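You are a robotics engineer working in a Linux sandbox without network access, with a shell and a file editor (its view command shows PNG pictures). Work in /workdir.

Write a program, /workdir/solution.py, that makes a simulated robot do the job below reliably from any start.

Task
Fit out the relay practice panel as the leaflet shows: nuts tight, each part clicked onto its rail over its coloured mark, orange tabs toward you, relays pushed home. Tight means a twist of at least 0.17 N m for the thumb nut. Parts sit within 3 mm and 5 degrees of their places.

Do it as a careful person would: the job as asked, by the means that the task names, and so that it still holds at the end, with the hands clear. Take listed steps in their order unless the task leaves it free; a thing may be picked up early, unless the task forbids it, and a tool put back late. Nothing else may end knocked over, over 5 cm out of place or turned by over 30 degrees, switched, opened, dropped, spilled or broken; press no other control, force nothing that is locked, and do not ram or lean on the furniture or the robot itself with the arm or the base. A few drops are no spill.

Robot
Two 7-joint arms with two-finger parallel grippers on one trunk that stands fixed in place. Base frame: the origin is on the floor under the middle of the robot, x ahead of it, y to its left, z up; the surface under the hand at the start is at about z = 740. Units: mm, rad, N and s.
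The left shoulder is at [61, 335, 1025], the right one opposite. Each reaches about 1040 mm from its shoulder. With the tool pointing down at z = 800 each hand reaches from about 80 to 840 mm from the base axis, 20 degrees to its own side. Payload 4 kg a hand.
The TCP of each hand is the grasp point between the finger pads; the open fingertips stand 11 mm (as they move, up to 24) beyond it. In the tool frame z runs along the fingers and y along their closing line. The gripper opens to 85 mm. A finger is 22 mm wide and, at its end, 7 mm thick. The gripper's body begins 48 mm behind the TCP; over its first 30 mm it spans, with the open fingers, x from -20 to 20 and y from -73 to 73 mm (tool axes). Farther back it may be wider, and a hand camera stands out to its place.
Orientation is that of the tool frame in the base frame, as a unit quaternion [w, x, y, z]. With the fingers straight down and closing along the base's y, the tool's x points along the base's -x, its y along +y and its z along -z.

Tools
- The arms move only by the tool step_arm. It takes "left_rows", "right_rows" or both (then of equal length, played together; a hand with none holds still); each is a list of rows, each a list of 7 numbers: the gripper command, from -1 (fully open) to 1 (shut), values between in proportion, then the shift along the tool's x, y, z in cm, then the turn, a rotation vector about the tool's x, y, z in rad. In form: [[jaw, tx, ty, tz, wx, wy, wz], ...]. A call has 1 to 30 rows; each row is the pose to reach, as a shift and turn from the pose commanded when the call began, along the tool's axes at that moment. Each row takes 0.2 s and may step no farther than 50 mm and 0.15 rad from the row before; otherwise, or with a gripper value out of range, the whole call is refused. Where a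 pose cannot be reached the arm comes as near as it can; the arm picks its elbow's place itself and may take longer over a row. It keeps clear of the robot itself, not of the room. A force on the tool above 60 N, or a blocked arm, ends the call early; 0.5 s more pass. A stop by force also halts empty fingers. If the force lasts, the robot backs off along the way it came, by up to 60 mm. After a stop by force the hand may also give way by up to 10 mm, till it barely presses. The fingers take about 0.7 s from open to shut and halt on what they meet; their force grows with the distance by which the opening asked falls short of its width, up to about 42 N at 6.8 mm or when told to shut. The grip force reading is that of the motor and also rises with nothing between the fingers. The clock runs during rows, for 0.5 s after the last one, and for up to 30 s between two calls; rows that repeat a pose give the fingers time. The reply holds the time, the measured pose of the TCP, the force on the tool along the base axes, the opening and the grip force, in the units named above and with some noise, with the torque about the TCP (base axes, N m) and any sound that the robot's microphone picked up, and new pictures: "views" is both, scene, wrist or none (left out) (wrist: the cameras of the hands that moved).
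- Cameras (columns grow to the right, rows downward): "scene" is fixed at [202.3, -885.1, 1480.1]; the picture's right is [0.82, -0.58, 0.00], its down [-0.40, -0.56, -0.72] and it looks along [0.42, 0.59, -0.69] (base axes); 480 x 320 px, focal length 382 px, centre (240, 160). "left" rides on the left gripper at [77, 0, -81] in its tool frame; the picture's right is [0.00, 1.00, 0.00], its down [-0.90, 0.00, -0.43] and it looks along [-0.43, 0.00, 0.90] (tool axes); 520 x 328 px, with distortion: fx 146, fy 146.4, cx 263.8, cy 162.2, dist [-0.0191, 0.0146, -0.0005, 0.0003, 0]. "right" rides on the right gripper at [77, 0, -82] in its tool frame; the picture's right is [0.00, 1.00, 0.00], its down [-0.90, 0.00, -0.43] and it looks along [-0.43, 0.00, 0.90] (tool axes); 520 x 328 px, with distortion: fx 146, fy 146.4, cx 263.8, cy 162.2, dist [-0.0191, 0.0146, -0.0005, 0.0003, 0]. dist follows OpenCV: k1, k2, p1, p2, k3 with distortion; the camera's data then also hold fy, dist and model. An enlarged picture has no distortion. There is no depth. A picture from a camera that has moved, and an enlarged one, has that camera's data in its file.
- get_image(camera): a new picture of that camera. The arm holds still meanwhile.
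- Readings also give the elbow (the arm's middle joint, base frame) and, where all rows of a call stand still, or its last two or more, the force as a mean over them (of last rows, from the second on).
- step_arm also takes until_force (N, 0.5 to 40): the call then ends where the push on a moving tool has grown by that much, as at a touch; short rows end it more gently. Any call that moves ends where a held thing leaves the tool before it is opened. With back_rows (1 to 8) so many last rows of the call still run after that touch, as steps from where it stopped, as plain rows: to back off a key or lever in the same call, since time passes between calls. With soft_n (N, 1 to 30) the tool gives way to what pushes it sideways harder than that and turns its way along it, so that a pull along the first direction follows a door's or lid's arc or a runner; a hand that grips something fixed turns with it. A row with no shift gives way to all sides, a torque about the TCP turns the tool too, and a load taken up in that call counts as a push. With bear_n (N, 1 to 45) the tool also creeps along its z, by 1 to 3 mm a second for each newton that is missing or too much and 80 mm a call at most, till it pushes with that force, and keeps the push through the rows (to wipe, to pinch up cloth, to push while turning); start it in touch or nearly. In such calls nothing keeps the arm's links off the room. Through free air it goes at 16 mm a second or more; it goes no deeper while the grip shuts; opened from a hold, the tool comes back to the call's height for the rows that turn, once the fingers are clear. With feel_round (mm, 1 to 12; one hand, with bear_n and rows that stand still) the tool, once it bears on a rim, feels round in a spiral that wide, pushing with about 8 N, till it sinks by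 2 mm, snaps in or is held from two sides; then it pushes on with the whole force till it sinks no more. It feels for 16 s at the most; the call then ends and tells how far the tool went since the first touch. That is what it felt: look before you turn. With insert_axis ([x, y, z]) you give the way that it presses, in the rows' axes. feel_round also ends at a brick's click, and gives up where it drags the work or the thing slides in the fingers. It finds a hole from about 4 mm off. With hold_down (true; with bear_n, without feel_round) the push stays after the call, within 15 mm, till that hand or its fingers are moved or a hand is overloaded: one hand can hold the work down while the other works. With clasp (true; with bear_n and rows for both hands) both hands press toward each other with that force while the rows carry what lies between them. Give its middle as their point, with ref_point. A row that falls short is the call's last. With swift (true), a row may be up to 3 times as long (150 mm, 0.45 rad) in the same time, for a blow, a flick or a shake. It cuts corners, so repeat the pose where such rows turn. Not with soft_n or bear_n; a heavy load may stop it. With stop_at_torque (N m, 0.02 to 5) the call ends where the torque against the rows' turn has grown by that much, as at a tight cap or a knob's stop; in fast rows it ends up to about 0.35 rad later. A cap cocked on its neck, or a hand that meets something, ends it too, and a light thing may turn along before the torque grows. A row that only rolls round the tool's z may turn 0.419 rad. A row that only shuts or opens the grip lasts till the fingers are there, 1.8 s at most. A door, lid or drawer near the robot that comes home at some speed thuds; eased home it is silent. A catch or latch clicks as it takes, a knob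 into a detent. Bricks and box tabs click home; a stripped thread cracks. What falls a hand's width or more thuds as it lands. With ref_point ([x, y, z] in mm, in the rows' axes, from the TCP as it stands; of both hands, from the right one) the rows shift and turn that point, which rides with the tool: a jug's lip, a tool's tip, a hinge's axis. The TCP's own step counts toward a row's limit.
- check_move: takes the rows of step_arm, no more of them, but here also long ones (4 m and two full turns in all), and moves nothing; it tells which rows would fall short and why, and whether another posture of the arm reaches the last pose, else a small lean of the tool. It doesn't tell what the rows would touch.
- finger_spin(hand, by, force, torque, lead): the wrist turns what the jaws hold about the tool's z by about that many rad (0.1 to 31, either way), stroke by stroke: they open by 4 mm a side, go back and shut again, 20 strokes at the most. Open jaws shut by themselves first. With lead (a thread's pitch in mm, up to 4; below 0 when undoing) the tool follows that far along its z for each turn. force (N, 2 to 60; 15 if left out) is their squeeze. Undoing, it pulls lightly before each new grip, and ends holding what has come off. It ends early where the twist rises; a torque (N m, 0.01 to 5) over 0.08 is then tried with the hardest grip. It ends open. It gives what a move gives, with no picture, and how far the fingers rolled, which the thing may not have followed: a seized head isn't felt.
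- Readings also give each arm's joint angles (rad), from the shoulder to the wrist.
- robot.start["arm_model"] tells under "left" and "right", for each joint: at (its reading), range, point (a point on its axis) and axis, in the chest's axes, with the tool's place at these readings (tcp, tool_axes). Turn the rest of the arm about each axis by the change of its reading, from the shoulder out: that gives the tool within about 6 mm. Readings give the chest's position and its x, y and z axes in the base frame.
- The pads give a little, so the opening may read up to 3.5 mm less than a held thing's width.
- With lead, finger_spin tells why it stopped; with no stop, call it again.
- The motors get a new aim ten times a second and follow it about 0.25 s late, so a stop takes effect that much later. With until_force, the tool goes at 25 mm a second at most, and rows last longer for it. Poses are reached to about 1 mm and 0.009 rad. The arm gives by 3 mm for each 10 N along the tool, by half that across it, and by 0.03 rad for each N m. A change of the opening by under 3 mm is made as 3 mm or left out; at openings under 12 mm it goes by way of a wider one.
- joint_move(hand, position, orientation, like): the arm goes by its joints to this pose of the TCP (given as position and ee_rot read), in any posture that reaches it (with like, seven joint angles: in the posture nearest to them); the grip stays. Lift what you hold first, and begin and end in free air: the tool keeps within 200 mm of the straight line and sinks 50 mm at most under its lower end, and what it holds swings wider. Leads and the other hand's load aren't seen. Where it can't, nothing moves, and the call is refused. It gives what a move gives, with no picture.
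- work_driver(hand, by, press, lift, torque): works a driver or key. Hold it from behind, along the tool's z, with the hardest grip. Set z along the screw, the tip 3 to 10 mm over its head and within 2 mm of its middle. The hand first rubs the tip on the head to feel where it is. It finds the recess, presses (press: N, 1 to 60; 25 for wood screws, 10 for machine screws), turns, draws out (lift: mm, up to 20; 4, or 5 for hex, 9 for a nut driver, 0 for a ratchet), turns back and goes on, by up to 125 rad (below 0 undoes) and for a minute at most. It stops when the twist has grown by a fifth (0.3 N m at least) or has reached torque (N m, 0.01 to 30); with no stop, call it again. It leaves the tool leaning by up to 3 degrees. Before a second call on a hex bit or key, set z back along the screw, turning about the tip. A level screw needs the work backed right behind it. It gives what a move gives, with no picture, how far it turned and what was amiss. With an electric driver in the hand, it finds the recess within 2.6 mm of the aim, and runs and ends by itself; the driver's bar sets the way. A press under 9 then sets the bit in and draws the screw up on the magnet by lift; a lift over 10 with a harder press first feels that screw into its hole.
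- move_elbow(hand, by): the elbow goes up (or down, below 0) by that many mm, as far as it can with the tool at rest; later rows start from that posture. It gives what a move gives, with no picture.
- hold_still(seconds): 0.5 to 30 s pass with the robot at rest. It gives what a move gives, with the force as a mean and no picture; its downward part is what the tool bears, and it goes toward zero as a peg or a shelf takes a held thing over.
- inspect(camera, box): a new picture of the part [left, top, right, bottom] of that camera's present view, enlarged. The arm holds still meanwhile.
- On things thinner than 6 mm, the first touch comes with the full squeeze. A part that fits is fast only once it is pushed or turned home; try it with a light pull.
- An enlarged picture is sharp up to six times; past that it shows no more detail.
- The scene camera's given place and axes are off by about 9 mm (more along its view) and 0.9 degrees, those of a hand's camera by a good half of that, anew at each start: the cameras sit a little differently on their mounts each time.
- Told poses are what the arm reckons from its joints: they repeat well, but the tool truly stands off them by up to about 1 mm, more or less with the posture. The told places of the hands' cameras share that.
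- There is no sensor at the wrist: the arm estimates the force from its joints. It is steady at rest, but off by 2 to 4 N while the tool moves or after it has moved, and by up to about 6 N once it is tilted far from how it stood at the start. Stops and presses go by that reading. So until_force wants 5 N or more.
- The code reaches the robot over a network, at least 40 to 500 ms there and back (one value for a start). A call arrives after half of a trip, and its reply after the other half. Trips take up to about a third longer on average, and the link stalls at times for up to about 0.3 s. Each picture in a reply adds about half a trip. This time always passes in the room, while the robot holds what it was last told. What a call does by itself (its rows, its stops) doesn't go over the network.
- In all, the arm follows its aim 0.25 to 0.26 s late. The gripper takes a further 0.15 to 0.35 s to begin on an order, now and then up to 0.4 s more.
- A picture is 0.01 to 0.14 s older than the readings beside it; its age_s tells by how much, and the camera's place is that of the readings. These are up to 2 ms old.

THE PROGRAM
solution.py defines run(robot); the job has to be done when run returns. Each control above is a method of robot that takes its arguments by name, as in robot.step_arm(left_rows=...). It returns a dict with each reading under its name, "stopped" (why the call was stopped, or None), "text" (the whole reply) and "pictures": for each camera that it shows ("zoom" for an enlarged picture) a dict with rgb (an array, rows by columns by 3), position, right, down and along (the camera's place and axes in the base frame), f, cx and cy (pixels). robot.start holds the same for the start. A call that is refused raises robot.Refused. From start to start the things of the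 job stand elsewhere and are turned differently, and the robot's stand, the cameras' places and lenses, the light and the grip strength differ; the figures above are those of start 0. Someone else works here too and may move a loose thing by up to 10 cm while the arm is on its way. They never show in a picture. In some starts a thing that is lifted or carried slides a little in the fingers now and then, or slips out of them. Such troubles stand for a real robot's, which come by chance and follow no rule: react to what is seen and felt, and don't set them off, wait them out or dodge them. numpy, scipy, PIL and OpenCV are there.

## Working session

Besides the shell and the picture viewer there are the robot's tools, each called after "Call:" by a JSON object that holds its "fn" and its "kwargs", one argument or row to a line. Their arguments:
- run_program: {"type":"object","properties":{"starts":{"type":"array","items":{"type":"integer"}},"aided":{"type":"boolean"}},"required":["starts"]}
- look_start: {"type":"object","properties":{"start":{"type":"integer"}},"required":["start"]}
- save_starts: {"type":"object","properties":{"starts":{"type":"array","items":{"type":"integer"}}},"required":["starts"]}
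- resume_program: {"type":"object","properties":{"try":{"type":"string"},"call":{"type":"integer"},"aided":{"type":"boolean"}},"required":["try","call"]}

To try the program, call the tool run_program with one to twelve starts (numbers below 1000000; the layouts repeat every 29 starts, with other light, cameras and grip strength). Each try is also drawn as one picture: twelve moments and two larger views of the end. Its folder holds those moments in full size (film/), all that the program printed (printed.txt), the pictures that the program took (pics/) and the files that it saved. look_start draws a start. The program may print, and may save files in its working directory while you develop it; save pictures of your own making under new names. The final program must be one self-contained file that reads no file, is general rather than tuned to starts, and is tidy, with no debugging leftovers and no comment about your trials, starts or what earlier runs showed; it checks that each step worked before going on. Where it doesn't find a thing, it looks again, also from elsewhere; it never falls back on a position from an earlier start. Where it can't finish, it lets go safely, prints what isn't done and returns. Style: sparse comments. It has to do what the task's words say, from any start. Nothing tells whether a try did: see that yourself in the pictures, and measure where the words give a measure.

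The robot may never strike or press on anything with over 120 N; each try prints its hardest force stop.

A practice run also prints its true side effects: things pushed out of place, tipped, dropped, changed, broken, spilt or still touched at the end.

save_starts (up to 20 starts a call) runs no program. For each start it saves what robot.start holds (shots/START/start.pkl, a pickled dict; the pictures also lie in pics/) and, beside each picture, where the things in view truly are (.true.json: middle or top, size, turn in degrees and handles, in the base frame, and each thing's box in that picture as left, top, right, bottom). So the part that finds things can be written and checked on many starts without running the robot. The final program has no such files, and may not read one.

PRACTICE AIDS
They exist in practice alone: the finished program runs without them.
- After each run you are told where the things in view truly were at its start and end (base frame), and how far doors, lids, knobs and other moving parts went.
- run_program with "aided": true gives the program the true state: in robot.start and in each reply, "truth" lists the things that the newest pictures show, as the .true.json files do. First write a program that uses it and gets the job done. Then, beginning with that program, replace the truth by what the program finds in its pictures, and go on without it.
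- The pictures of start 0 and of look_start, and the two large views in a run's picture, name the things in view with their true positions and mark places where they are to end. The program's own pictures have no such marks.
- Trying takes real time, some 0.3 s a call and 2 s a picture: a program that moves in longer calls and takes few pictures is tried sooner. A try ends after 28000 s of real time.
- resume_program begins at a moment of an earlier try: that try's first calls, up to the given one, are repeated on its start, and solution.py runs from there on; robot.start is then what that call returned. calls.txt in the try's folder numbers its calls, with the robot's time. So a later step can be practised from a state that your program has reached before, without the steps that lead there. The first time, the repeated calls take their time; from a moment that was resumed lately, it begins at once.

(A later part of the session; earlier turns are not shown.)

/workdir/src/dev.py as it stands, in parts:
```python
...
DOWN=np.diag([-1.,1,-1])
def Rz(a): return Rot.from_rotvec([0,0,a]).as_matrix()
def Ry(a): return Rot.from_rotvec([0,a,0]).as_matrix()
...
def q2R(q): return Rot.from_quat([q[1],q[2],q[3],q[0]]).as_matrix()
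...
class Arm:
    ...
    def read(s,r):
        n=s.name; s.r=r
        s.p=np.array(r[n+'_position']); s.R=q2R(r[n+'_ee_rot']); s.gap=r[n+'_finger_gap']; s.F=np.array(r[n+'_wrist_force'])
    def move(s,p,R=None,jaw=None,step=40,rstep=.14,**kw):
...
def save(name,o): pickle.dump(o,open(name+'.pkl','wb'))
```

Call:
{"fn": "run_program", "kwargs": {
  "starts": [0],
  "aided": true
}}

```text
start 0: the program ran to its end; ended at 9 s after 8 calls; force stops 0; side effects: none; picture: runs/004_start0/film.png
truly, at the start (base frame, mm): perforated plate middle [524.0, -74.0, 760.0], turned 12.0 degrees; mounting rail middle [597.0, 98.0, 760.0], turned -2.0 degrees; mounting rail middle [600.0, 167.0, 760.0], turned -2.0 degrees; thumb nut middle [516.0, 390.0, 749.0], turned 127.0 degrees; thumb nut middle [548.0, 307.0, 749.0], turned 28.0 degrees; thumb nut middle [699.0, 19.0, 749.0], turned -180.0 degrees; thumb nut middle [479.0, 271.0, 749.0], turned 16.0 degrees; wide black relay base middle [746.0, -584.0, 754.0], turned -25.0 degrees; narrow black relay base middle [743.0, -59.0, 751.0], turned -164.0 degrees; grey relay base middle [493.0, -503.0, 754.0], turned 59.0 degrees; blue relay base middle [443.0, -403.0, 751.0], turned 127.0 degrees; circuit breaker middle [664.0, 266.0, 778.0], turned -80.0 degrees; earth bar middle [691.0, 349.0, 748.0], turned -58.0 degrees; grey terminal block middle [471.0, -297.0, 746.0], turned 85.0 degrees; blue terminal block middle [823.0, -378.0, 746.0], turned -180.0 degrees; red terminal block middle [673.0, -307.0, 746.0], turned 82.0 degrees
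truly, at the end (base frame, mm): perforated plate middle [524.0, -74.0, 760.0], turned 12.0 degrees; mounting rail middle [597.0, 98.0, 760.0], turned -2.0 degrees; mounting rail middle [600.0, 167.0, 760.0], turned -2.0 degrees; thumb nut middle [516.0, 390.0, 749.0], turned 127.0 degrees; thumb nut middle [548.0, 307.0, 749.0], turned 28.0 degrees; thumb nut middle [699.0, 19.0, 749.0], turned -180.0 degrees; thumb nut middle [479.0, 271.0, 749.0], turned 16.0 degrees; wide black relay base middle [746.0, -584.0, 754.0], turned -25.0 degrees; narrow black relay base middle [743.0, -59.0, 751.0], turned -164.0 degrees; grey relay base middle [493.0, -503.0, 754.0], turned 59.0 degrees; blue relay base middle [443.0, -403.0, 751.0], turned 127.0 degrees; circuit breaker middle [664.0, 266.0, 778.0], turned -80.0 degrees; earth bar middle [691.0, 349.0, 748.0], turned -58.0 degrees; grey terminal block middle [471.0, -297.0, 746.0], turned 85.0 degrees; blue terminal block middle [823.0, -378.0, 746.0], turned -180.0 degrees; red terminal block middle [673.0, -307.0, 746.0], turned 82.0 degrees
.    , -0.0013]), 'down': array([0.1745, 0.0017, 0.9847]), 'along': array([ 0.9847,  0.0021, -0.1745]), 'f': 596.5, 'cx': 131.7, 'cy': 213.4, 'age_s': 0.091, 'rgb': (327, 520, 3)}
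[{'name': 'perforated plate', 'centre': [524.0, -74.0, 760.0], 'size': [250.0, 200.0, 40.0], 'yaw': 12.0, 'tilt': 0, 'foot_top_z': [740.0, 780.0]}, {'name': 'mounting rail', 'centre': [597.0, 98.0, 760.0], 'size': [236.0, 35.0, 8.0], 'yaw': -2.0, 'tilt': 0, 'foot_top_z': [756.0, 763.0]}, {'name': 'mounting rail', 'centre': [600.0, 167.0, 760.0], 'size': [236.0, 35.0, 8.0], 'yaw': -2.0, 'tilt': 0, 'foot_top_z': [756.0, 763.0]}, {'name': 'thumb nut', 'centre': [516.0, 390.0, 749.0], 'size': [24.0, 24.0, 18.0], 'yaw': 127.0, 'tilt': 0, 'foot_top_z': [740.0, 758.0]}, {'name': 'thumb nut', 'centre': [548.0, 307.0, 749.0], 'size': [24.0, 24.0, 18.0], 'yaw': 28.0, 'tilt': 0, 'foot_top_z': [740.0, 758.0]}, {'name': 'thumb nut', 'centre': [699.0, 19.0, 749.0], 'size': [24.0, 24.0, 18.0], 'yaw': -180.0, 'tilt': 0, 'foot_top_z': [740.0, 758.0]}, {'name': 'thumb nut', 'centre': [479.0, 271.0, 749.0], 'size': [24.0, 24.0, 18.0], 'yaw': 16.0, 'tilt': 0, 'foot_top_z': [740.0, 758.0]}, {'name': 'wide black relay base', 'centre': [746.0, -584.0, 754.0], 'size': [30.0, 80.0, 29.0], 'yaw': -25.0, 'tilt': 0, 'foot_top_z': [740.0, 769.0]}, {'name': 'narrow black relay base', 'centre': [743.0, -59.0, 751.0], 'size': [23.0, 80.0, 29.0], 'yaw': -164.0, 'tilt': 90, 'foot_top_z': [740.0, 763.0]}, {'name': 'grey relay base', 'centre': [493.0, -503.0, 754.0], 'size': [30.0, 80.0, 29.0], 'yaw': 59.0, 'tilt': 0, 'foot_top_z': [740.0, 769.0]}, {'name': 'blue relay base', 'centre': [443.0, -403.0, 751.0], 'size': [23.0, 80.0, 29.0], 'yaw': 127.0, 'tilt': 90, 'foot_top_z': [740.0, 763.0]}, {'name': 'circuit breaker', 'centre': [664.0, 266.0, 778.0], 'size': [18.0, 80.0, 77.0], 'yaw': -80.0, 'tilt': 0, 'foot_top_z': [740.0, 817.0]}, {'name': 'earth bar', 'centre': [691.0, 349.0, 748.0], 'size': [16.0, 56.0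, 38.0], 'yaw': -58.0, 'tilt': 90, 'foot_top_z': [740.0, 756.0]}, {'name': 'grey terminal block', 'centre': [471.0, -297.0, 746.0], 'size': [12.0, 50.0, 46.0], 'yaw': 85.0, 'tilt': 90, 'foot_top_z': [740.0, 752.0]}, {'name': 'blue terminal block', 'centre': [823.0, -378.0, 746.0], 'size': [12.0, 50.0, 46.0], 'yaw': -180.0, 'tilt': 90, 'foot_top_z': [740.0, 752.0]}, {'name': 'red terminal block', 'centre': [673.0, -307.0, 746.0], 'size': [12.0, 50.0, 46.0], 'yaw': 82.0, 'tilt': 90, 'foot_top_z': [740.0, 752.0]}]
```

```bash
cd /workdir; ls -R runs/004_start0; cut -c1-600 runs/004_start0/printed.txt; cat runs/004_start0/calls.txt | cut -c1-200
```

```text
runs/004_start0:
calls.txt
film
film.png
pics
printed.txt
solution.py

runs/004_start0/film:
00_0s.png
01_0s.png
02_4s.png
03_4s.png
04_4s.png
05_4s.png
06_6s.png
07_6s.png
08_6s.png
09_6s.png
10_9s.png
11_9s.png

runs/004_start0/pics:
000_left.json
000_left.png
000_right.json
000_right.png
000_scene.json
000_scene.png
002_right.json
002_right.png
002_scene.json
002_scene.png
003_right.json
003_right.png
003_scene.json
003_scene.png
004_zoom.json
004_zoom.png
005_zoom.json
005_zoom.png
006_zoom.json
006_zoom.png
007_zoom.json
007_zoom.png
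008_zoom.json
008_zoom.png
/workdir/runs/004_start0 ['.link', 'solution.py', 'printed.txt', 'pics'] ['Refused', '__class__', '__copy__', '__deepcopy__', '__delattr__', '__dict__', '__dir__', '__doc__', '__eq__', '__firstlineno__', '__format__', '__ge__', '__getattr__', '__getattribute__', '__getstate__', '__gt__', '__hash__', '__init__', '__init_subclass__', '__le__', '__lt__', '__module__', '__ne__', '__new__', '__reduce__', '__reduce_ex__', '__repr__', '__setattr__', '__sizeof__', '__static_attributes__', '__str__', '__subclasshook__', '__weakref__', '_answer', '_n', 'start']
[{'name': 'perforated plate', 'centre': [524.0, -74.0, 760.0], 'size': [250.0, 200.0, 40.0], 'yaw': 12.0, 'tilt': 0, 'foot_top_z': [740.0, 780.0]}, {'name': 'mounting rail', 'centre': [597.0, 98.0, 760.0], 'size': [236.0, 35.0, 8.0], 'yaw': -2.0, 'tilt': 0, 'foot_top_z': [756.0, 763.0]}, {'name': 'mounting rail', 'centre': [600.0, 167.0, 760.0], 'size': [236.0, 35.0, 8.0], 'yaw': -2.0, 'tilt': 0, 'foot_top_z': [756.0, 763.0]}, {'name': 'thumb nut', 'centre': [516.0, 390.0, 749.0], 'size': [24.0, 24.0, 18.0], 'yaw': 127.0, 'tilt': 0, 'foot_top_z': [740.0, 758.0]}, {'name': 'thumb nut', 'centre'
clock: 2.0
left_position: [449.4, 299.9, 1049.5]
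left_ee_rot: [0.001, 0.0, 1.0, -0.001]
left_wrist_force: [1.4, -0.4, 0.3]
left_torque: [0.22, 0.23, -0.19]
left_finger_gap: 85.2
left_grip_force: 0.0
left_joint angles: [-0.33, 0.244, -0.513, 1.602, 0.122, 1.326, 2.941]
left_elbow: [151.0, 368.1, 1434.0]
right_position: [474.5, -265.7, 1029.8]
right_ee_rot: [0.001, 0.0, 1.0, 0.001]
right_wrist_force: [1.4, 0.6, 0.2]
right_torque: [-0.08, 0.12, -0.11]
right_finger_gap: 85.2
right_grip_force: 0.1
right_joint angles: [-0.646, 0.654, -1.401, 1.55, 0.648, 1.484, 2.365]
right_elbow: [254.1, -490.0, 1361.7]
left joints allow a turn about the tool's z of: [0.175, -6.283]
chest position: [0.1, 0.0, 1024.7]
chest axes: [[1.0, 0.0001, 0.0], [-0.0001, 1.0, 0.0], [0.0, 0.0, 1.0]]
clock: 4.0
left_position: [449.8, 299.4, 1049.4]
left_ee_rot: [0.0, 0.0, 1.0, 0.0]
left_wrist_force: [1.7, 0.0, 0.1]
left_torque: [0.1, 0.26, -0.19]
left_finger_gap: 85.2
left_grip_force: 0.0
left_joint angles: [-0.326, 0.246, -0.513, 1.6, 0.124, 1.328, 2.937]
left_elbow: [151.8, 367.9, 1434.0]
right_position: [599.9, -110.0, 1080.6]
right_ee_rot: [0.271, 0.0, 0.963, 0.001]
right_wrist_force: [0.4, 0.3, 0.5]
right_torque: [-0.16, -0.06, -0.24]
right_finger_gap: 85.2
right_grip_force: 0.0
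right_joint angles: [-0.175, 0.571, -1.175, 1.477, 1.025, 1.176, 2.0]
right_elbow: [276.9, -378.0, 1382.1]
right joints allow a turn about the tool's z of: [5.585, -1.222]
chest position: [0.2, 0.0, 1024.7]
chest axes: [[1.0, 0.0, -0.0001], [0.0, 1.0, 0.0], [0.0001, 0.0, 1.0]]
dict_keys(['stopped', 'text', 'clock', 'left_position', 'left_ee_rot', 'left_wrist_force', 'left_torque', 'left_finger_gap', 'left_grip_force', 'left_joint angles', 'left_elbow', 'right_position', 'right_ee_rot', 'right_wrist_force', 'right_torque', 'right_finger_gap', 'right_grip_force', 'right_joint angles', 'right_elbow', "right joints allow a turn about the tool's z of", 'chest position', 'chest axes', 'truth', 'pictures'])
clock: 6.0
left_position: [449.8, 299.5, 1049.4]
left_ee_rot: [0.0, 0.0, 1.0, 0.0]
left_wrist_force: [1.7, 0.2, 0.1]
left_torque: [0.08, 0.2, -0.18]
left_finger_gap: 85.2
left_grip_force: 0.2
left_joint angles: [-0.326, 0.246, -0.513, 1.6, 0.124, 1.328, 2.937]
left_elbow: [151.8, 367.9, 1434.0]
right_position: [619.7, -110.2, 1019.9]
right_ee_rot: [0.458, -0.001, 0.889, 0.0]
right_wrist_force: [0.3, 0.4, 0.1]
right_torque: [-0.09, -0.11, -0.18]
right_finger_gap: 85.2
right_grip_force: 0.1
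right_joint angles: [-0.012, 0.531, -0.887, 1.946, 1.766, 0.895, 1.166]
right_elbow: [268.9, -340.2, 1390.1]
right joints allow a turn about the tool's z of: [4.363, -1.92]
chest position: [0.1, 0.1, 1024.7]
chest axes: [[1.0, 0.0, 0.0], [0.0, 1.0, -0.0001], [0.0, 0.0001, 1.0]]
0.6875238418579102 1.63 times; it has an f, cx and cy of its own
{'position': array([ 509.3, -110.6, 1005.4]), 'right': array([-0.0023,  1.    , -0.0013]), 'down': array([0.1747, 0.0017, 0.9847]), 'along': array([ 0.9846,  0.0021, -0.1747]), 'f': 238.6, 'cx': 266.2, 'cy': 232.5, 'age_s': 0.088, 'rgb': (327, 520, 3)}
0.5621492862701416 4.08 times; it has an f, cx and cy of its own
{'position': array([ 509.3, -110.6, 1005.5]), 'right': array([-0.0023,  1.    , -0.0013]), 'down': array([0.1746, 0.0016, 0.9847]), 'along': array([ 0.9847,  0.0021, -0.1746]), 'f': 595.1, 'cx': 419.1, 'cy': 458.4, 'age_s': 0.074, 'rgb': (327, 520, 3)}
0.5444703102111816 4.08 times; it has an f, cx and cy of its own
{'position': array([ 509.3, -110.6, 1005.5]), 'right': array([-0.0023,  1.    , -0.0013]), 'down': array([0.1745, 0.0016, 0.9847]), 'along': array([ 0.9847,  0.0021, -0.1745]), 'f': 595.1, 'cx': 132.1, 'cy': 458.4, 'age_s': 0.09, 'rgb': (327, 520, 3)}
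0.387892484664917 4.08 times; it has an f, cx and cy of its own
{'position': array([ 509.3, -110.6, 1005.5]), 'right': array([-0.0023,  1.    , -0.0013]), 'down': array([0.1745, 0.0017, 0.9847]), 'along': array([ 0.9847,  0.0021, -0.1745]), 'f': 595.8, 'cx': 419.4, 'cy': 213.5, 'age_s': 0.085, 'rgb': (327, 520, 3)}
0.4886434078216553 4.09 times; it has an f, cx and cy of its own
{'position': array([ 509.3, -110.6, 1005.5]), 'right': array([-0.0023,  1.    , -0.0013]), 'down': array([0.1745, 0.0017, 0.9847]), 'along': array([ 0.9847,  0.0021, -0.1745]), 'f': 596.5, 'cx': 131.7, 'cy': 213.4, 'age_s': 0.091, 'rgb': (327, 520, 3)}
[{'name': 'perforated plate', 'centre': [524.0, -74.0, 760.0], 'size': [250.0, 200.0, 40.0], 'yaw': 12.0, 'tilt': 0, 'foot_top_z': [740.0, 780.0]}, {'name': 'mounting rail', 'centre': [597.0, 98.0, 760.0], 'size': [236.0, 35.0, 8.0], 'yaw': -2.0, 'tilt': 0, 'foot_top_z': [756.0, 763.0]}, {'name': 'mounting rail', 'centre': [600.0, 167.0, 760.0], 'size': [236.0, 35.0, 8.0], 'yaw': -2.0, 'tilt': 0, 'foot_top_z': [756.0, 763.0]}, {'name': 'thumb nut', 'centre': [516.0, 390.0, 749.0], 'size': [24.0, 24.0, 18.0], 'yaw': 127.0, 'tilt': 0, 'foot_top_z': [740.0, 758.0]}, {'name': 'thumb nut', 'centre'
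1 2.0 s step_arm
2 4.0 s step_arm
3 6.0 s step_arm
4 6.6 s inspect
5 7.0 s inspect
6 7.5 s inspect
7 7.9 s inspect
8 8.3 s inspect
```

View /workdir/runs/004_start0/film.png

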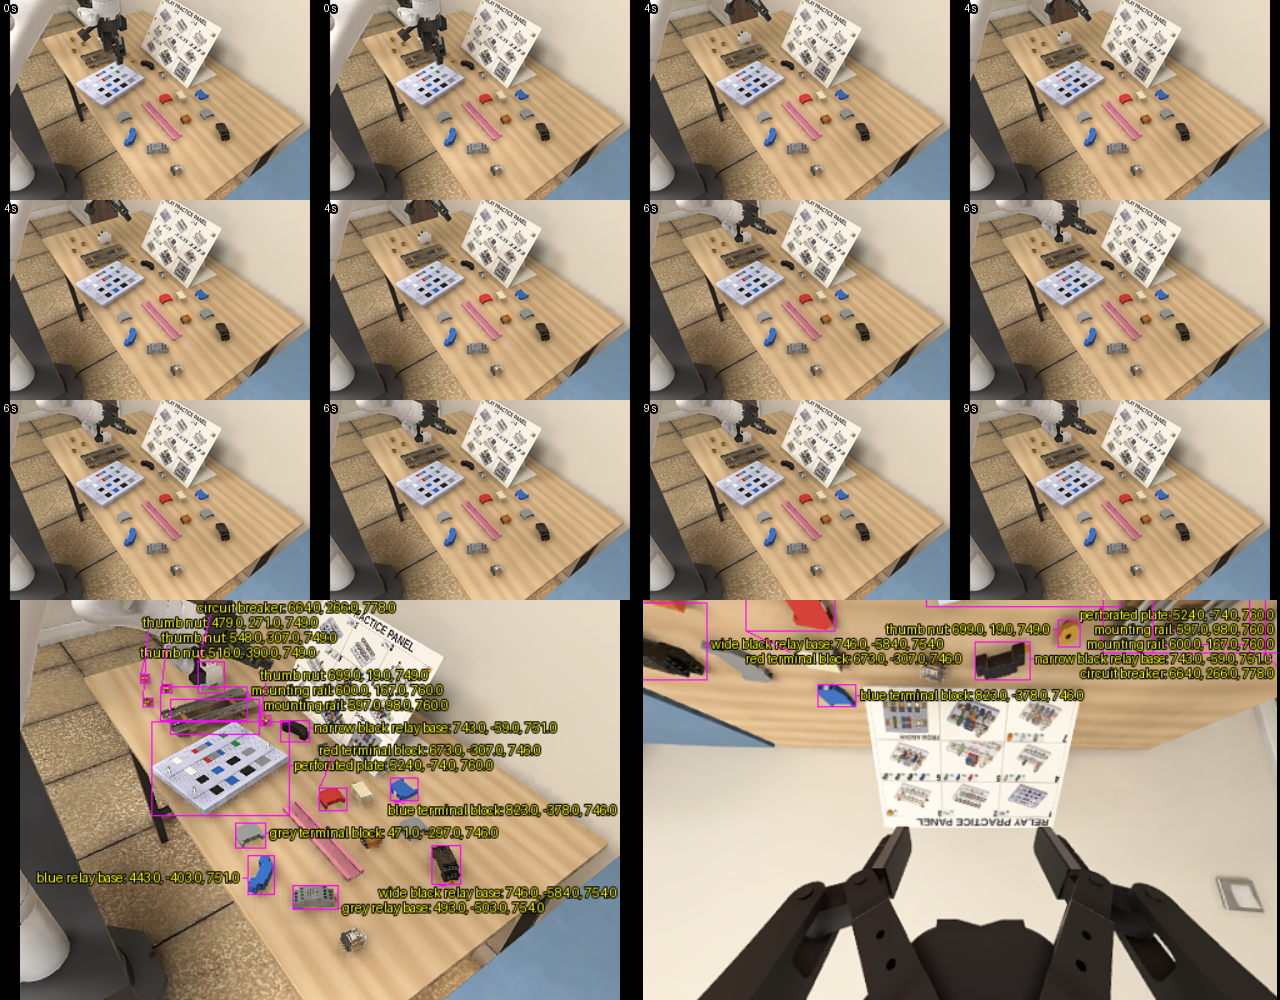

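```bash
cd /workdir; cat >> src/dev.py <<'E'
def proj(c,P):
    d=np.atleast_2d(P)-c['position']; z=d@c['along']
    return np.stack([c['cx']+c['f']*(d@c['right'])/z,c['cy']+c['f']*(d@c['down'])/z],1)
def mosaic(robot,cam,box,z=6):
    w,h=520/z,328/z; c0=robot.start['pictures'][cam]; F=c0['f']*z
    nx=int(np.ceil((box[2]-box[0])/(w-3))); ny=int(np.ceil((box[3]-box[1])/(h-3)))
    W,H=int((box[2]-box[0])*z),int((box[3]-box[1])*z); out=np.zeros((H,W,3),np.uint8)
    cx=(c0['cx']-box[0])*z; cy=(c0['cy']-box[1])*z
    for x in np.linspace(box[0],box[2]-w,nx):
        for y in np.linspace(box[1],box[3]-h,ny):
            p=robot.inspect(camera=cam,box=[float(x),float(y),float(x+w),float(y+h)])['pictures']['zoom']
            k=F/p['f']; M=np.array([[k,0,cx-k*p['cx']],[0,k,cy-k*p['cy']]])
            cv2.warpAffine(p['rgb'],M,(W,H),dst=out,borderMode=cv2.BORDER_TRANSPARENT)
    return dict(p,rgb=out,f=F,cx=cx,cy=cy)
def png(name,im): cv2.imwrite(name+'.png',im[...,::-1])
CAMT=np.array([77,0,-81.5]); 
def lookat(A,P,dist,yaw=0,tilt=0):
    R=Rz(yaw)@Ry(0.444-tilt)@DOWN
    along=R@np.array([-.43,0,.903]); c=np.array(P)-along*dist
    return A.move(c-R@CAMT,R)
E
cat > src/e1.py <<'E'
def run(robot):
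    L=Arm(robot,'left'); Rr=Arm(robot,'right')
    r=L.move([450,300,1050])
    r=Rr.move([660,-110,990],Ry(-0.7)@DOWN, jaw=-1, views='wrist')
    m=mosaic(robot,'right',[140,40,390,230]); png('leaflet',m['rgb'][::-1,::-1])
    Rr.move([500,-200,1000],DOWN)
    lookat(Rr,[524,-74,760],260); m=mosaic(robot,'right',[170,70,350,250]); png('plate',m['rgb'][::-1,::-1]); save('plate',m)
    for i,P in enumerate([[470,-450,750],[700,-450,750],[720,-200,750]]):
        lookat(Rr,P,260); m=mosaic(robot,'right',[140,50,390,240]); png('parts%d'%i,m['rgb'][::-1,::-1]); save('parts%d'%i,m)
    Rr.move([450,-350,1050],DOWN)
    for i,P in enumerate([[600,250,750]]):
        lookat(L,P,260); m=mosaic(robot,'left',[140,50,390,240]); png('lparts%d'%i,m['rgb'][::-1,::-1]); save('lparts%d'%i,m)
E
cat src/dev.py src/e1.py > solution.py
```

```text
(no output)
```

Call:
{"fn": "run_program", "kwargs": {
  "starts": [0],
  "aided": true
}}

```text
start 0: the program ran to its end; ended at 57 s after 81 calls; force stops 0; side effects: none; picture: runs/005_start0/film.png
truly, at the start (base frame, mm): perforated plate middle [524.0, -74.0, 760.0], turned 12.0 degrees; mounting rail middle [597.0, 98.0, 760.0], turned -2.0 degrees; mounting rail middle [600.0, 167.0, 760.0], turned -2.0 degrees; thumb nut middle [516.0, 390.0, 749.0], turned 127.0 degrees; thumb nut middle [548.0, 307.0, 749.0], turned 28.0 degrees; thumb nut middle [699.0, 19.0, 749.0], turned -180.0 degrees; thumb nut middle [479.0, 271.0, 749.0], turned 16.0 degrees; wide black relay base middle [746.0, -584.0, 754.0], turned -25.0 degrees; narrow black relay base middle [743.0, -59.0, 751.0], turned -164.0 degrees; grey relay base middle [493.0, -503.0, 754.0], turned 59.0 degrees; blue relay base middle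 [443.0, -403.0, 751.0], turned 127.0 degrees; circuit breaker middle [664.0, 266.0, 778.0], turned -80.0 degrees; earth bar middle [691.0, 349.0, 748.0], turned -58.0 degrees; grey terminal block middle [471.0, -297.0, 746.0], turned 85.0 degrees; blue terminal block middle [823.0, -378.0, 746.0], turned -180.0 degrees; red terminal block middle [673.0, -307.0, 746.0], turned 82.0 degrees
truly, at the end (base frame, mm): perforated plate middle [524.0, -74.0, 760.0], turned 12.0 degrees; mounting rail middle [597.0, 98.0, 760.0], turned -2.0 degrees; mounting rail middle [600.0, 167.0, 760.0], turned -2.0 degrees; thumb nut middle [516.0, 390.0, 749.0], turned 127.0 degrees; thumb nut middle [548.0, 307.0, 749.0], turned 28.0 degrees; thumb nut middle [699.0, 19.0, 749.0], turned -180.0 degrees; thumb nut middle [479.0, 271.0, 749.0], turned 16.0 degrees; wide black relay base middle [746.0, -584.0, 754.0], turned -25.0 degrees; narrow black relay base middle [743.0, -59.0, 751.0], turned -164.0 degrees; grey relay base middle [493.0, -503.0, 754.0], turned 59.0 degrees; blue relay base middle [443.0, -403.0, 751.0], turned 127.0 degrees; circuit breaker middle [664.0, 266.0, 778.0], turned -80.0 degrees; earth bar middle [691.0, 349.0, 748.0], turned -58.0 degrees; grey terminal block middle [471.0, -297.0, 746.0], turned 85.0 degrees; blue terminal block middle [823.0, -378.0, 746.0], turned -180.0 degrees; red terminal block middle [673.0, -307.0, 746.0], turned 82.0 degrees
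```

View /workdir/runs/005_start0/leaflet.png

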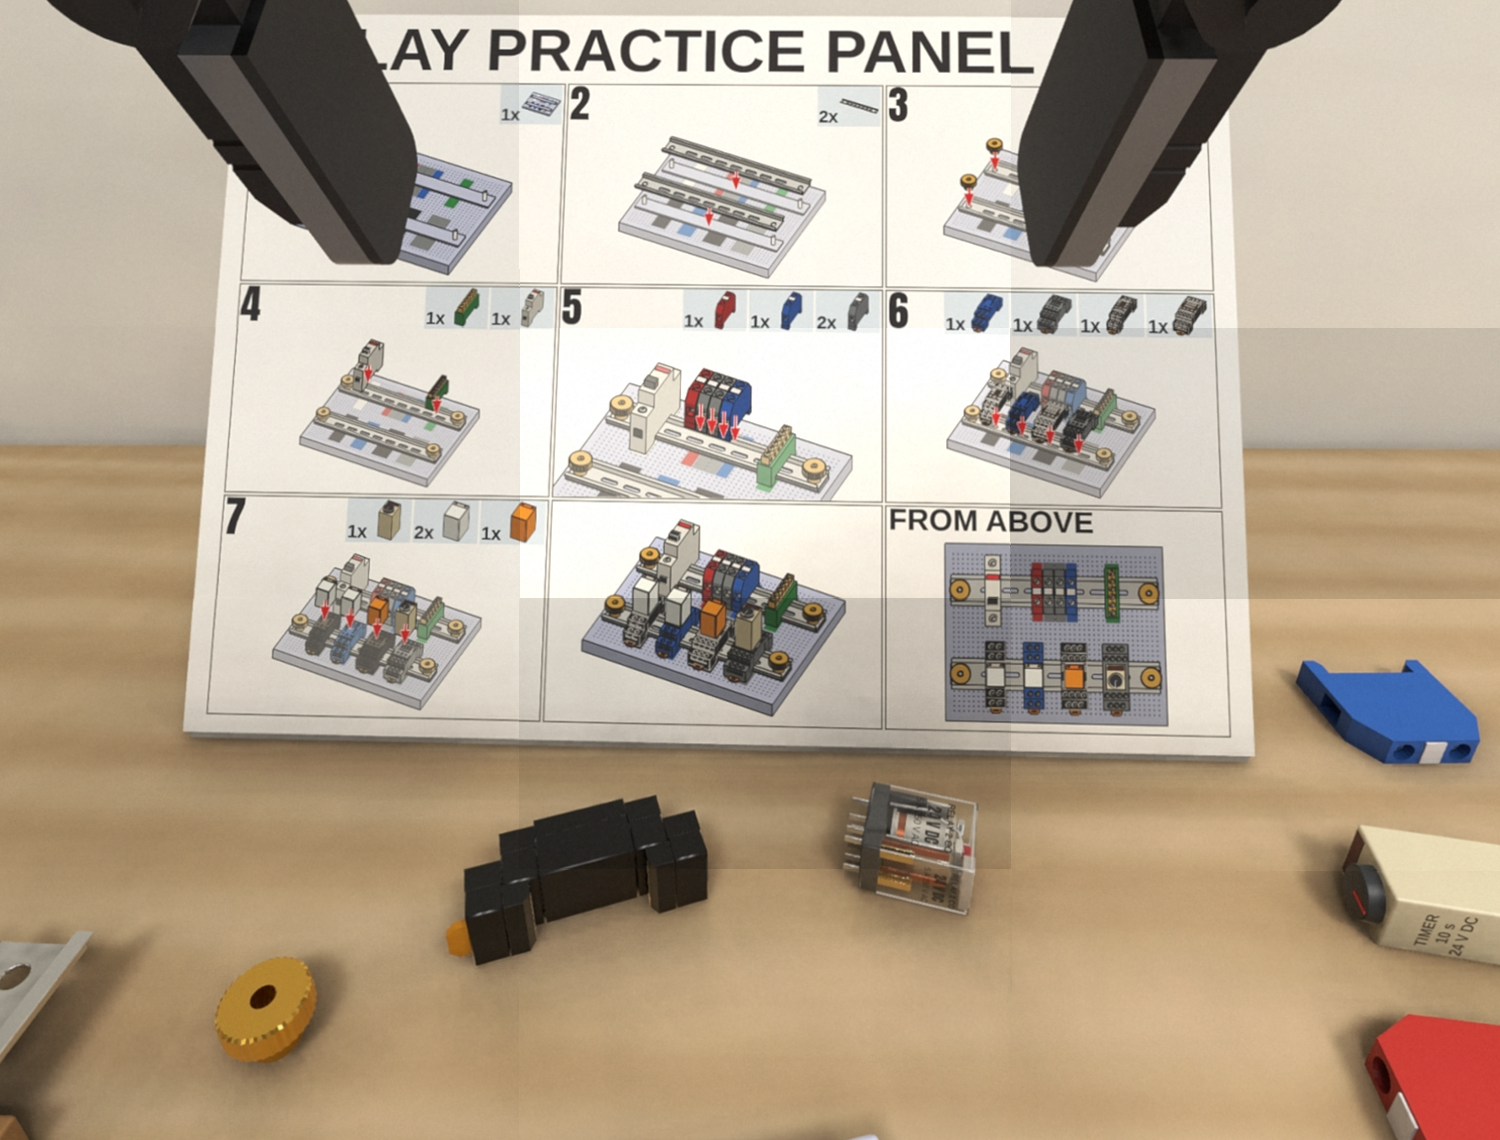

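View /workdir/runs/005_start0/plate.png

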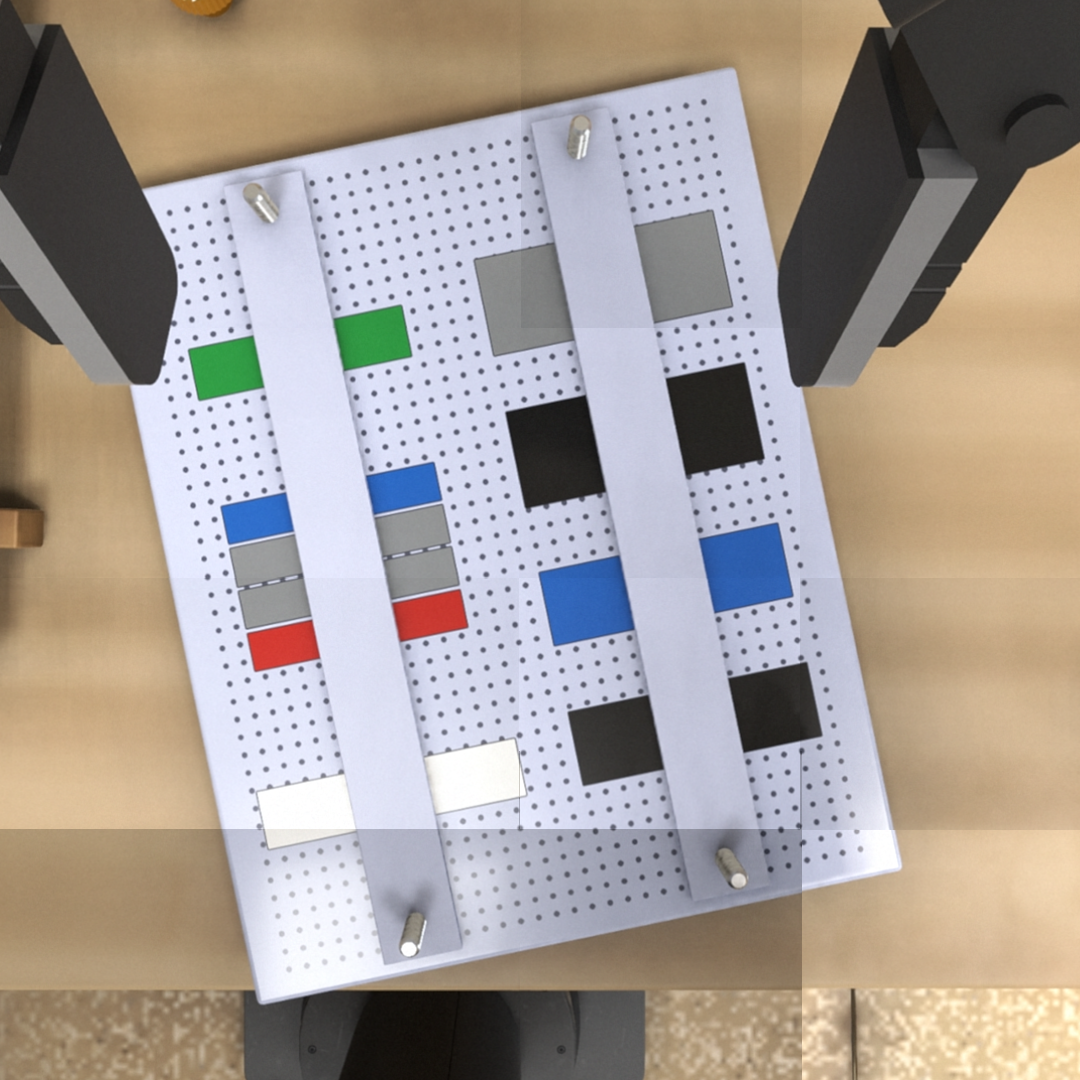

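View /workdir/runs/005_start0/parts0.png

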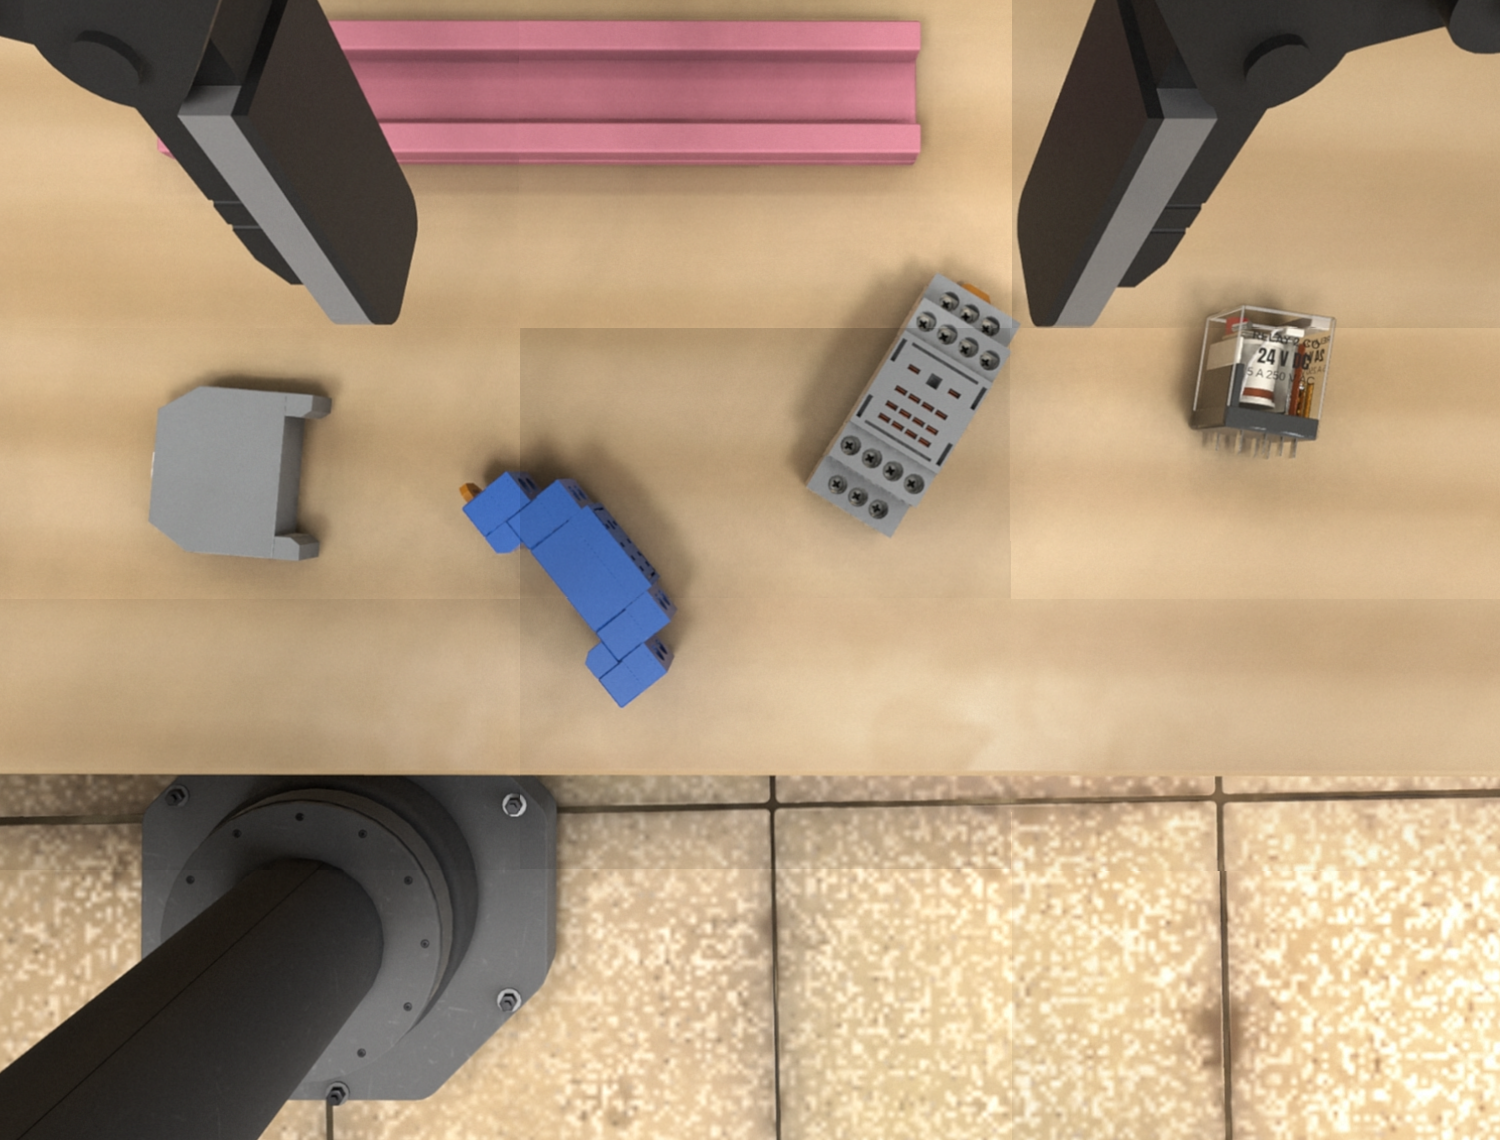

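View /workdir/runs/005_start0/parts2.png

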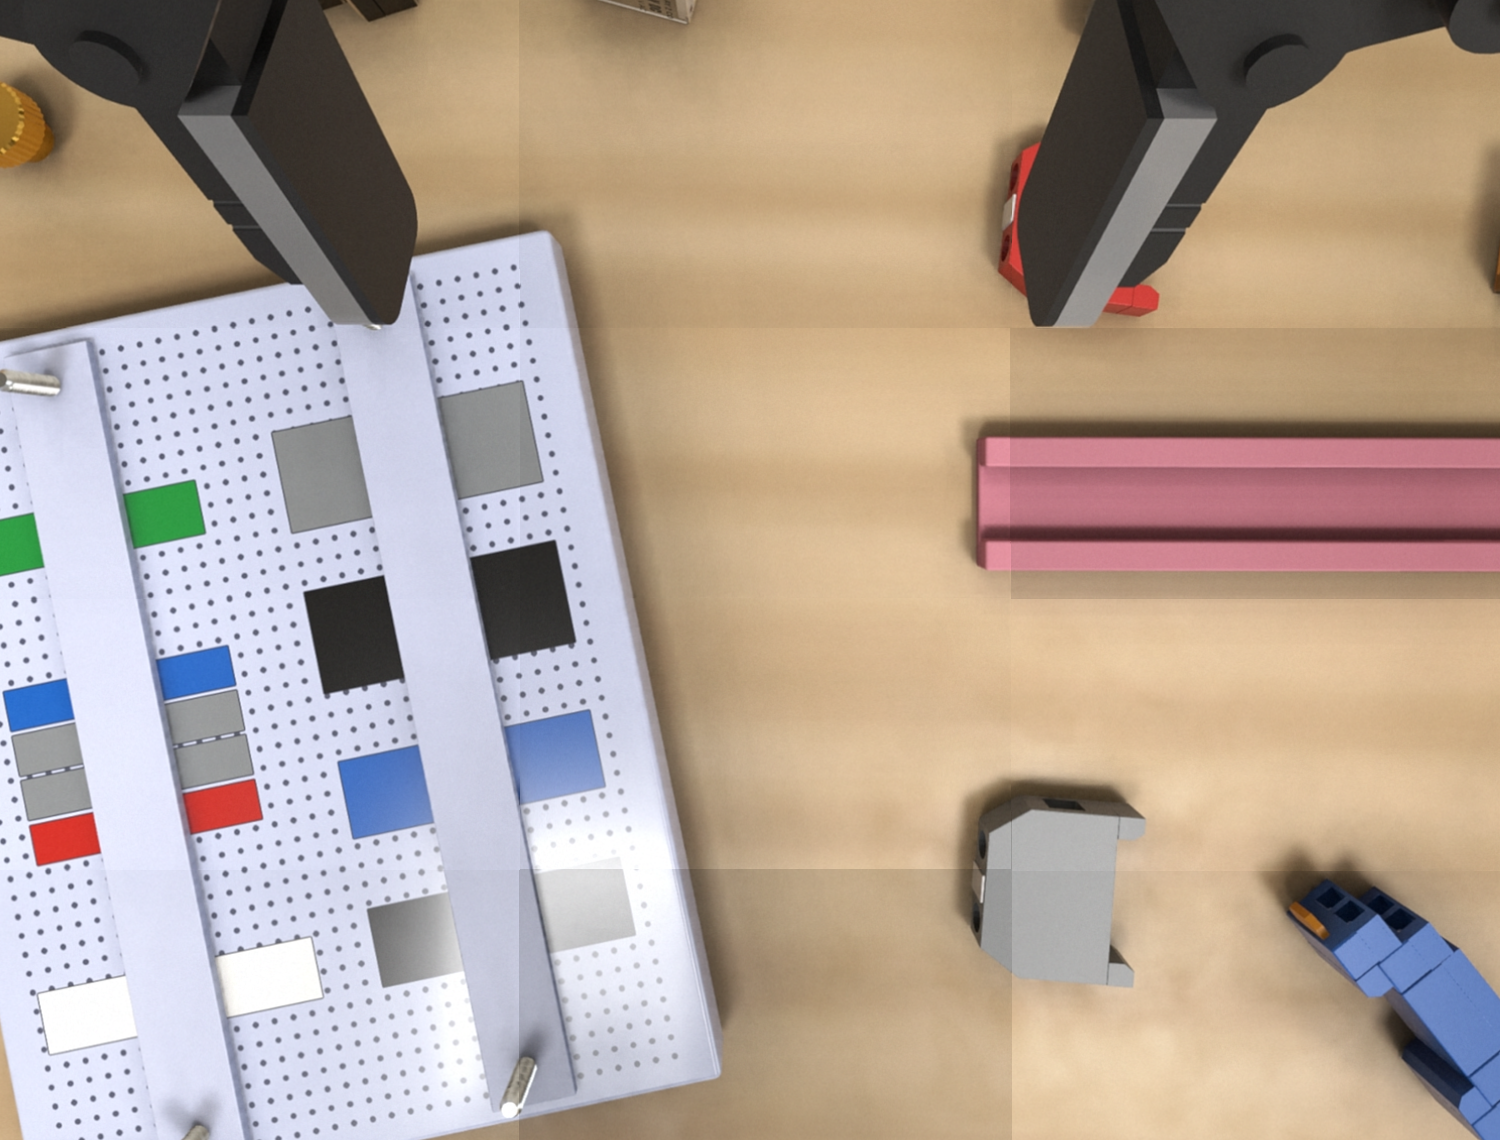

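View /workdir/runs/005_start0/lparts0.png

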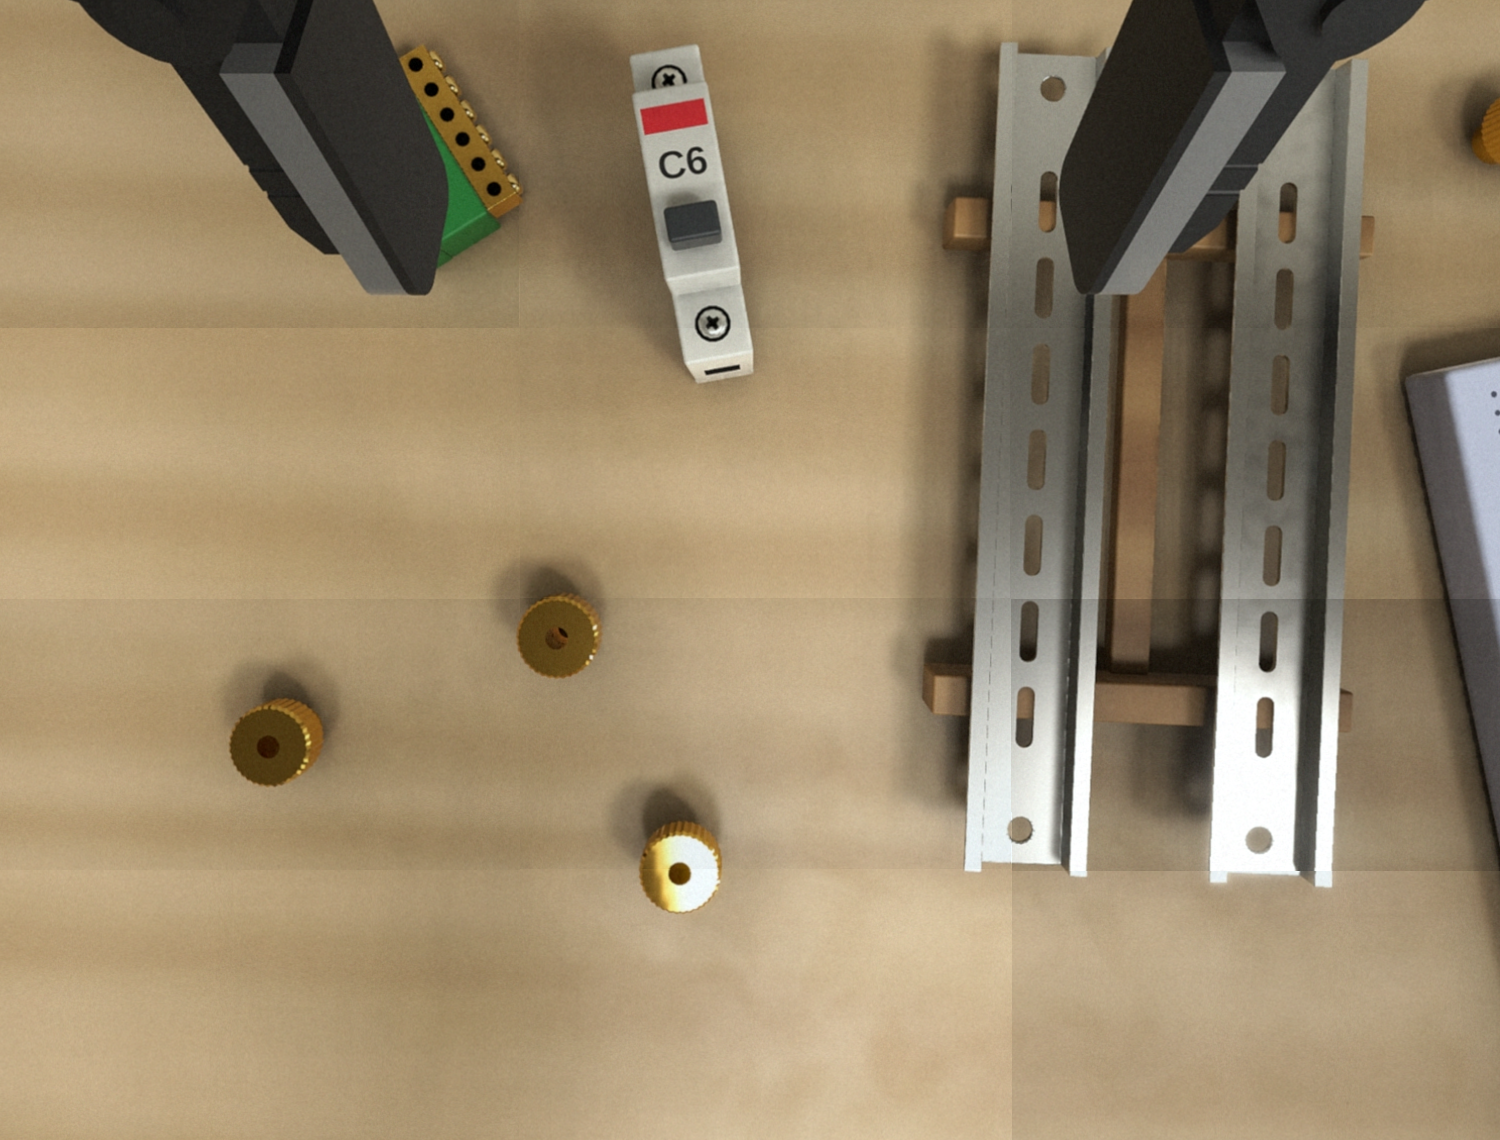

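```bash
cd /workdir; cat >> src/dev.py <<'E'
def camnow(A):
    c=A.robot.start['pictures'][A.name]; s=A.robot.start
    p0=np.array(s[A.name+'_position']); R0=q2R(s[A.name+'_ee_rot']); M=A.R@R0.T
    return dict(c,position=A.p+M@(c['position']-p0),right=M@c['right'],down=M@c['down'],along=M@c['along'])
def zoom(A,P,z):
    u,v=proj(camnow(A),np.array(P,float))[0]; w,h=260/z,164/z
    u=np.clip(u,w,520-w); v=np.clip(v,h,328-h)
    r=A.robot.inspect(camera=A.name,box=[float(x) for x in (u-w,v-h,u+w,v+h)])
    return dict(r['pictures']['zoom'],p=A.p,R=A.R,arm=A.name,gap=A.gap,q=A.r[A.name+'_joint angles'])
def settle(A):
    A.read(A.robot.hold_still(seconds=0.5))
E
cat > src/e1.py <<'E'
def run(robot):
    L=Arm(robot,'left'); Rr=Arm(robot,'right')
    r=L.move([450,330,1050])
    C=np.array([524,-74,757.])
    out=[]
    for A,yaws in ((Rr,[0,.8,1.6,-.8,-1.6,-2.4]),(L,[0,-.8,-1.6,.8,1.6,2.4])):
        for y in yaws:
            for tilt in (0.444,0.0):
                r=lookat(A,C,230,y,tilt); settle(A); print(A.name,y,tilt,np.round(A.p-A.cp,1),r[A.name+'_joint angles'],[l for l in r['text'].split('\n') if 'allow' in l])
                out.append(zoom(A,C,3))
        A.move([450,330 if A is L else -330,1050],DOWN)
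    save('cal',out)
    out=[]
    for P in [[471,-297,746],[443,-403,751],[493,-503,754],[746,-584,754],[700,-325,750],[680,-440,750],[480,-600,750]]:
        for y,t in ((0,0),(0,.8),(1.5,.8),(-1.5,.8)):
            lookat(Rr,P,210 if t else 190,y,t); settle(Rr); out.append(zoom(Rr,P,5))
    Rr.move([450,-330,1050],DOWN)
    for P in [[691,349,748],[664,266,778],[479,271,749],[500,170,760],[700,164,760]]:
        for y,t in ((0,0),(0,.8),(1.5,.8),(-1.3,.8)):
            lookat(L,P,260 if t else 220,y,t); settle(L); out.append(zoom(L,P,6))
    save('parts',out)
    L.move([450,330,1050],DOWN)
    r=Rr.move([690,-110,1010],Ry(-0.75)@DOWN, jaw=-1, views='wrist')
    m=mosaic(robot,'right',[160,60,370,230]); png('leaflet',m['rgb'][::-1,::-1])
    r=Rr.move([740,-150,910],Ry(-0.75)@DOWN, jaw=-1, views='wrist')
    m=mosaic(robot,'right',[170,90,360,190]); png('leaflet2',m['rgb'][::-1,::-1])
E
cat src/dev.py src/e1.py > solution.py
```

```text
(no output)
```

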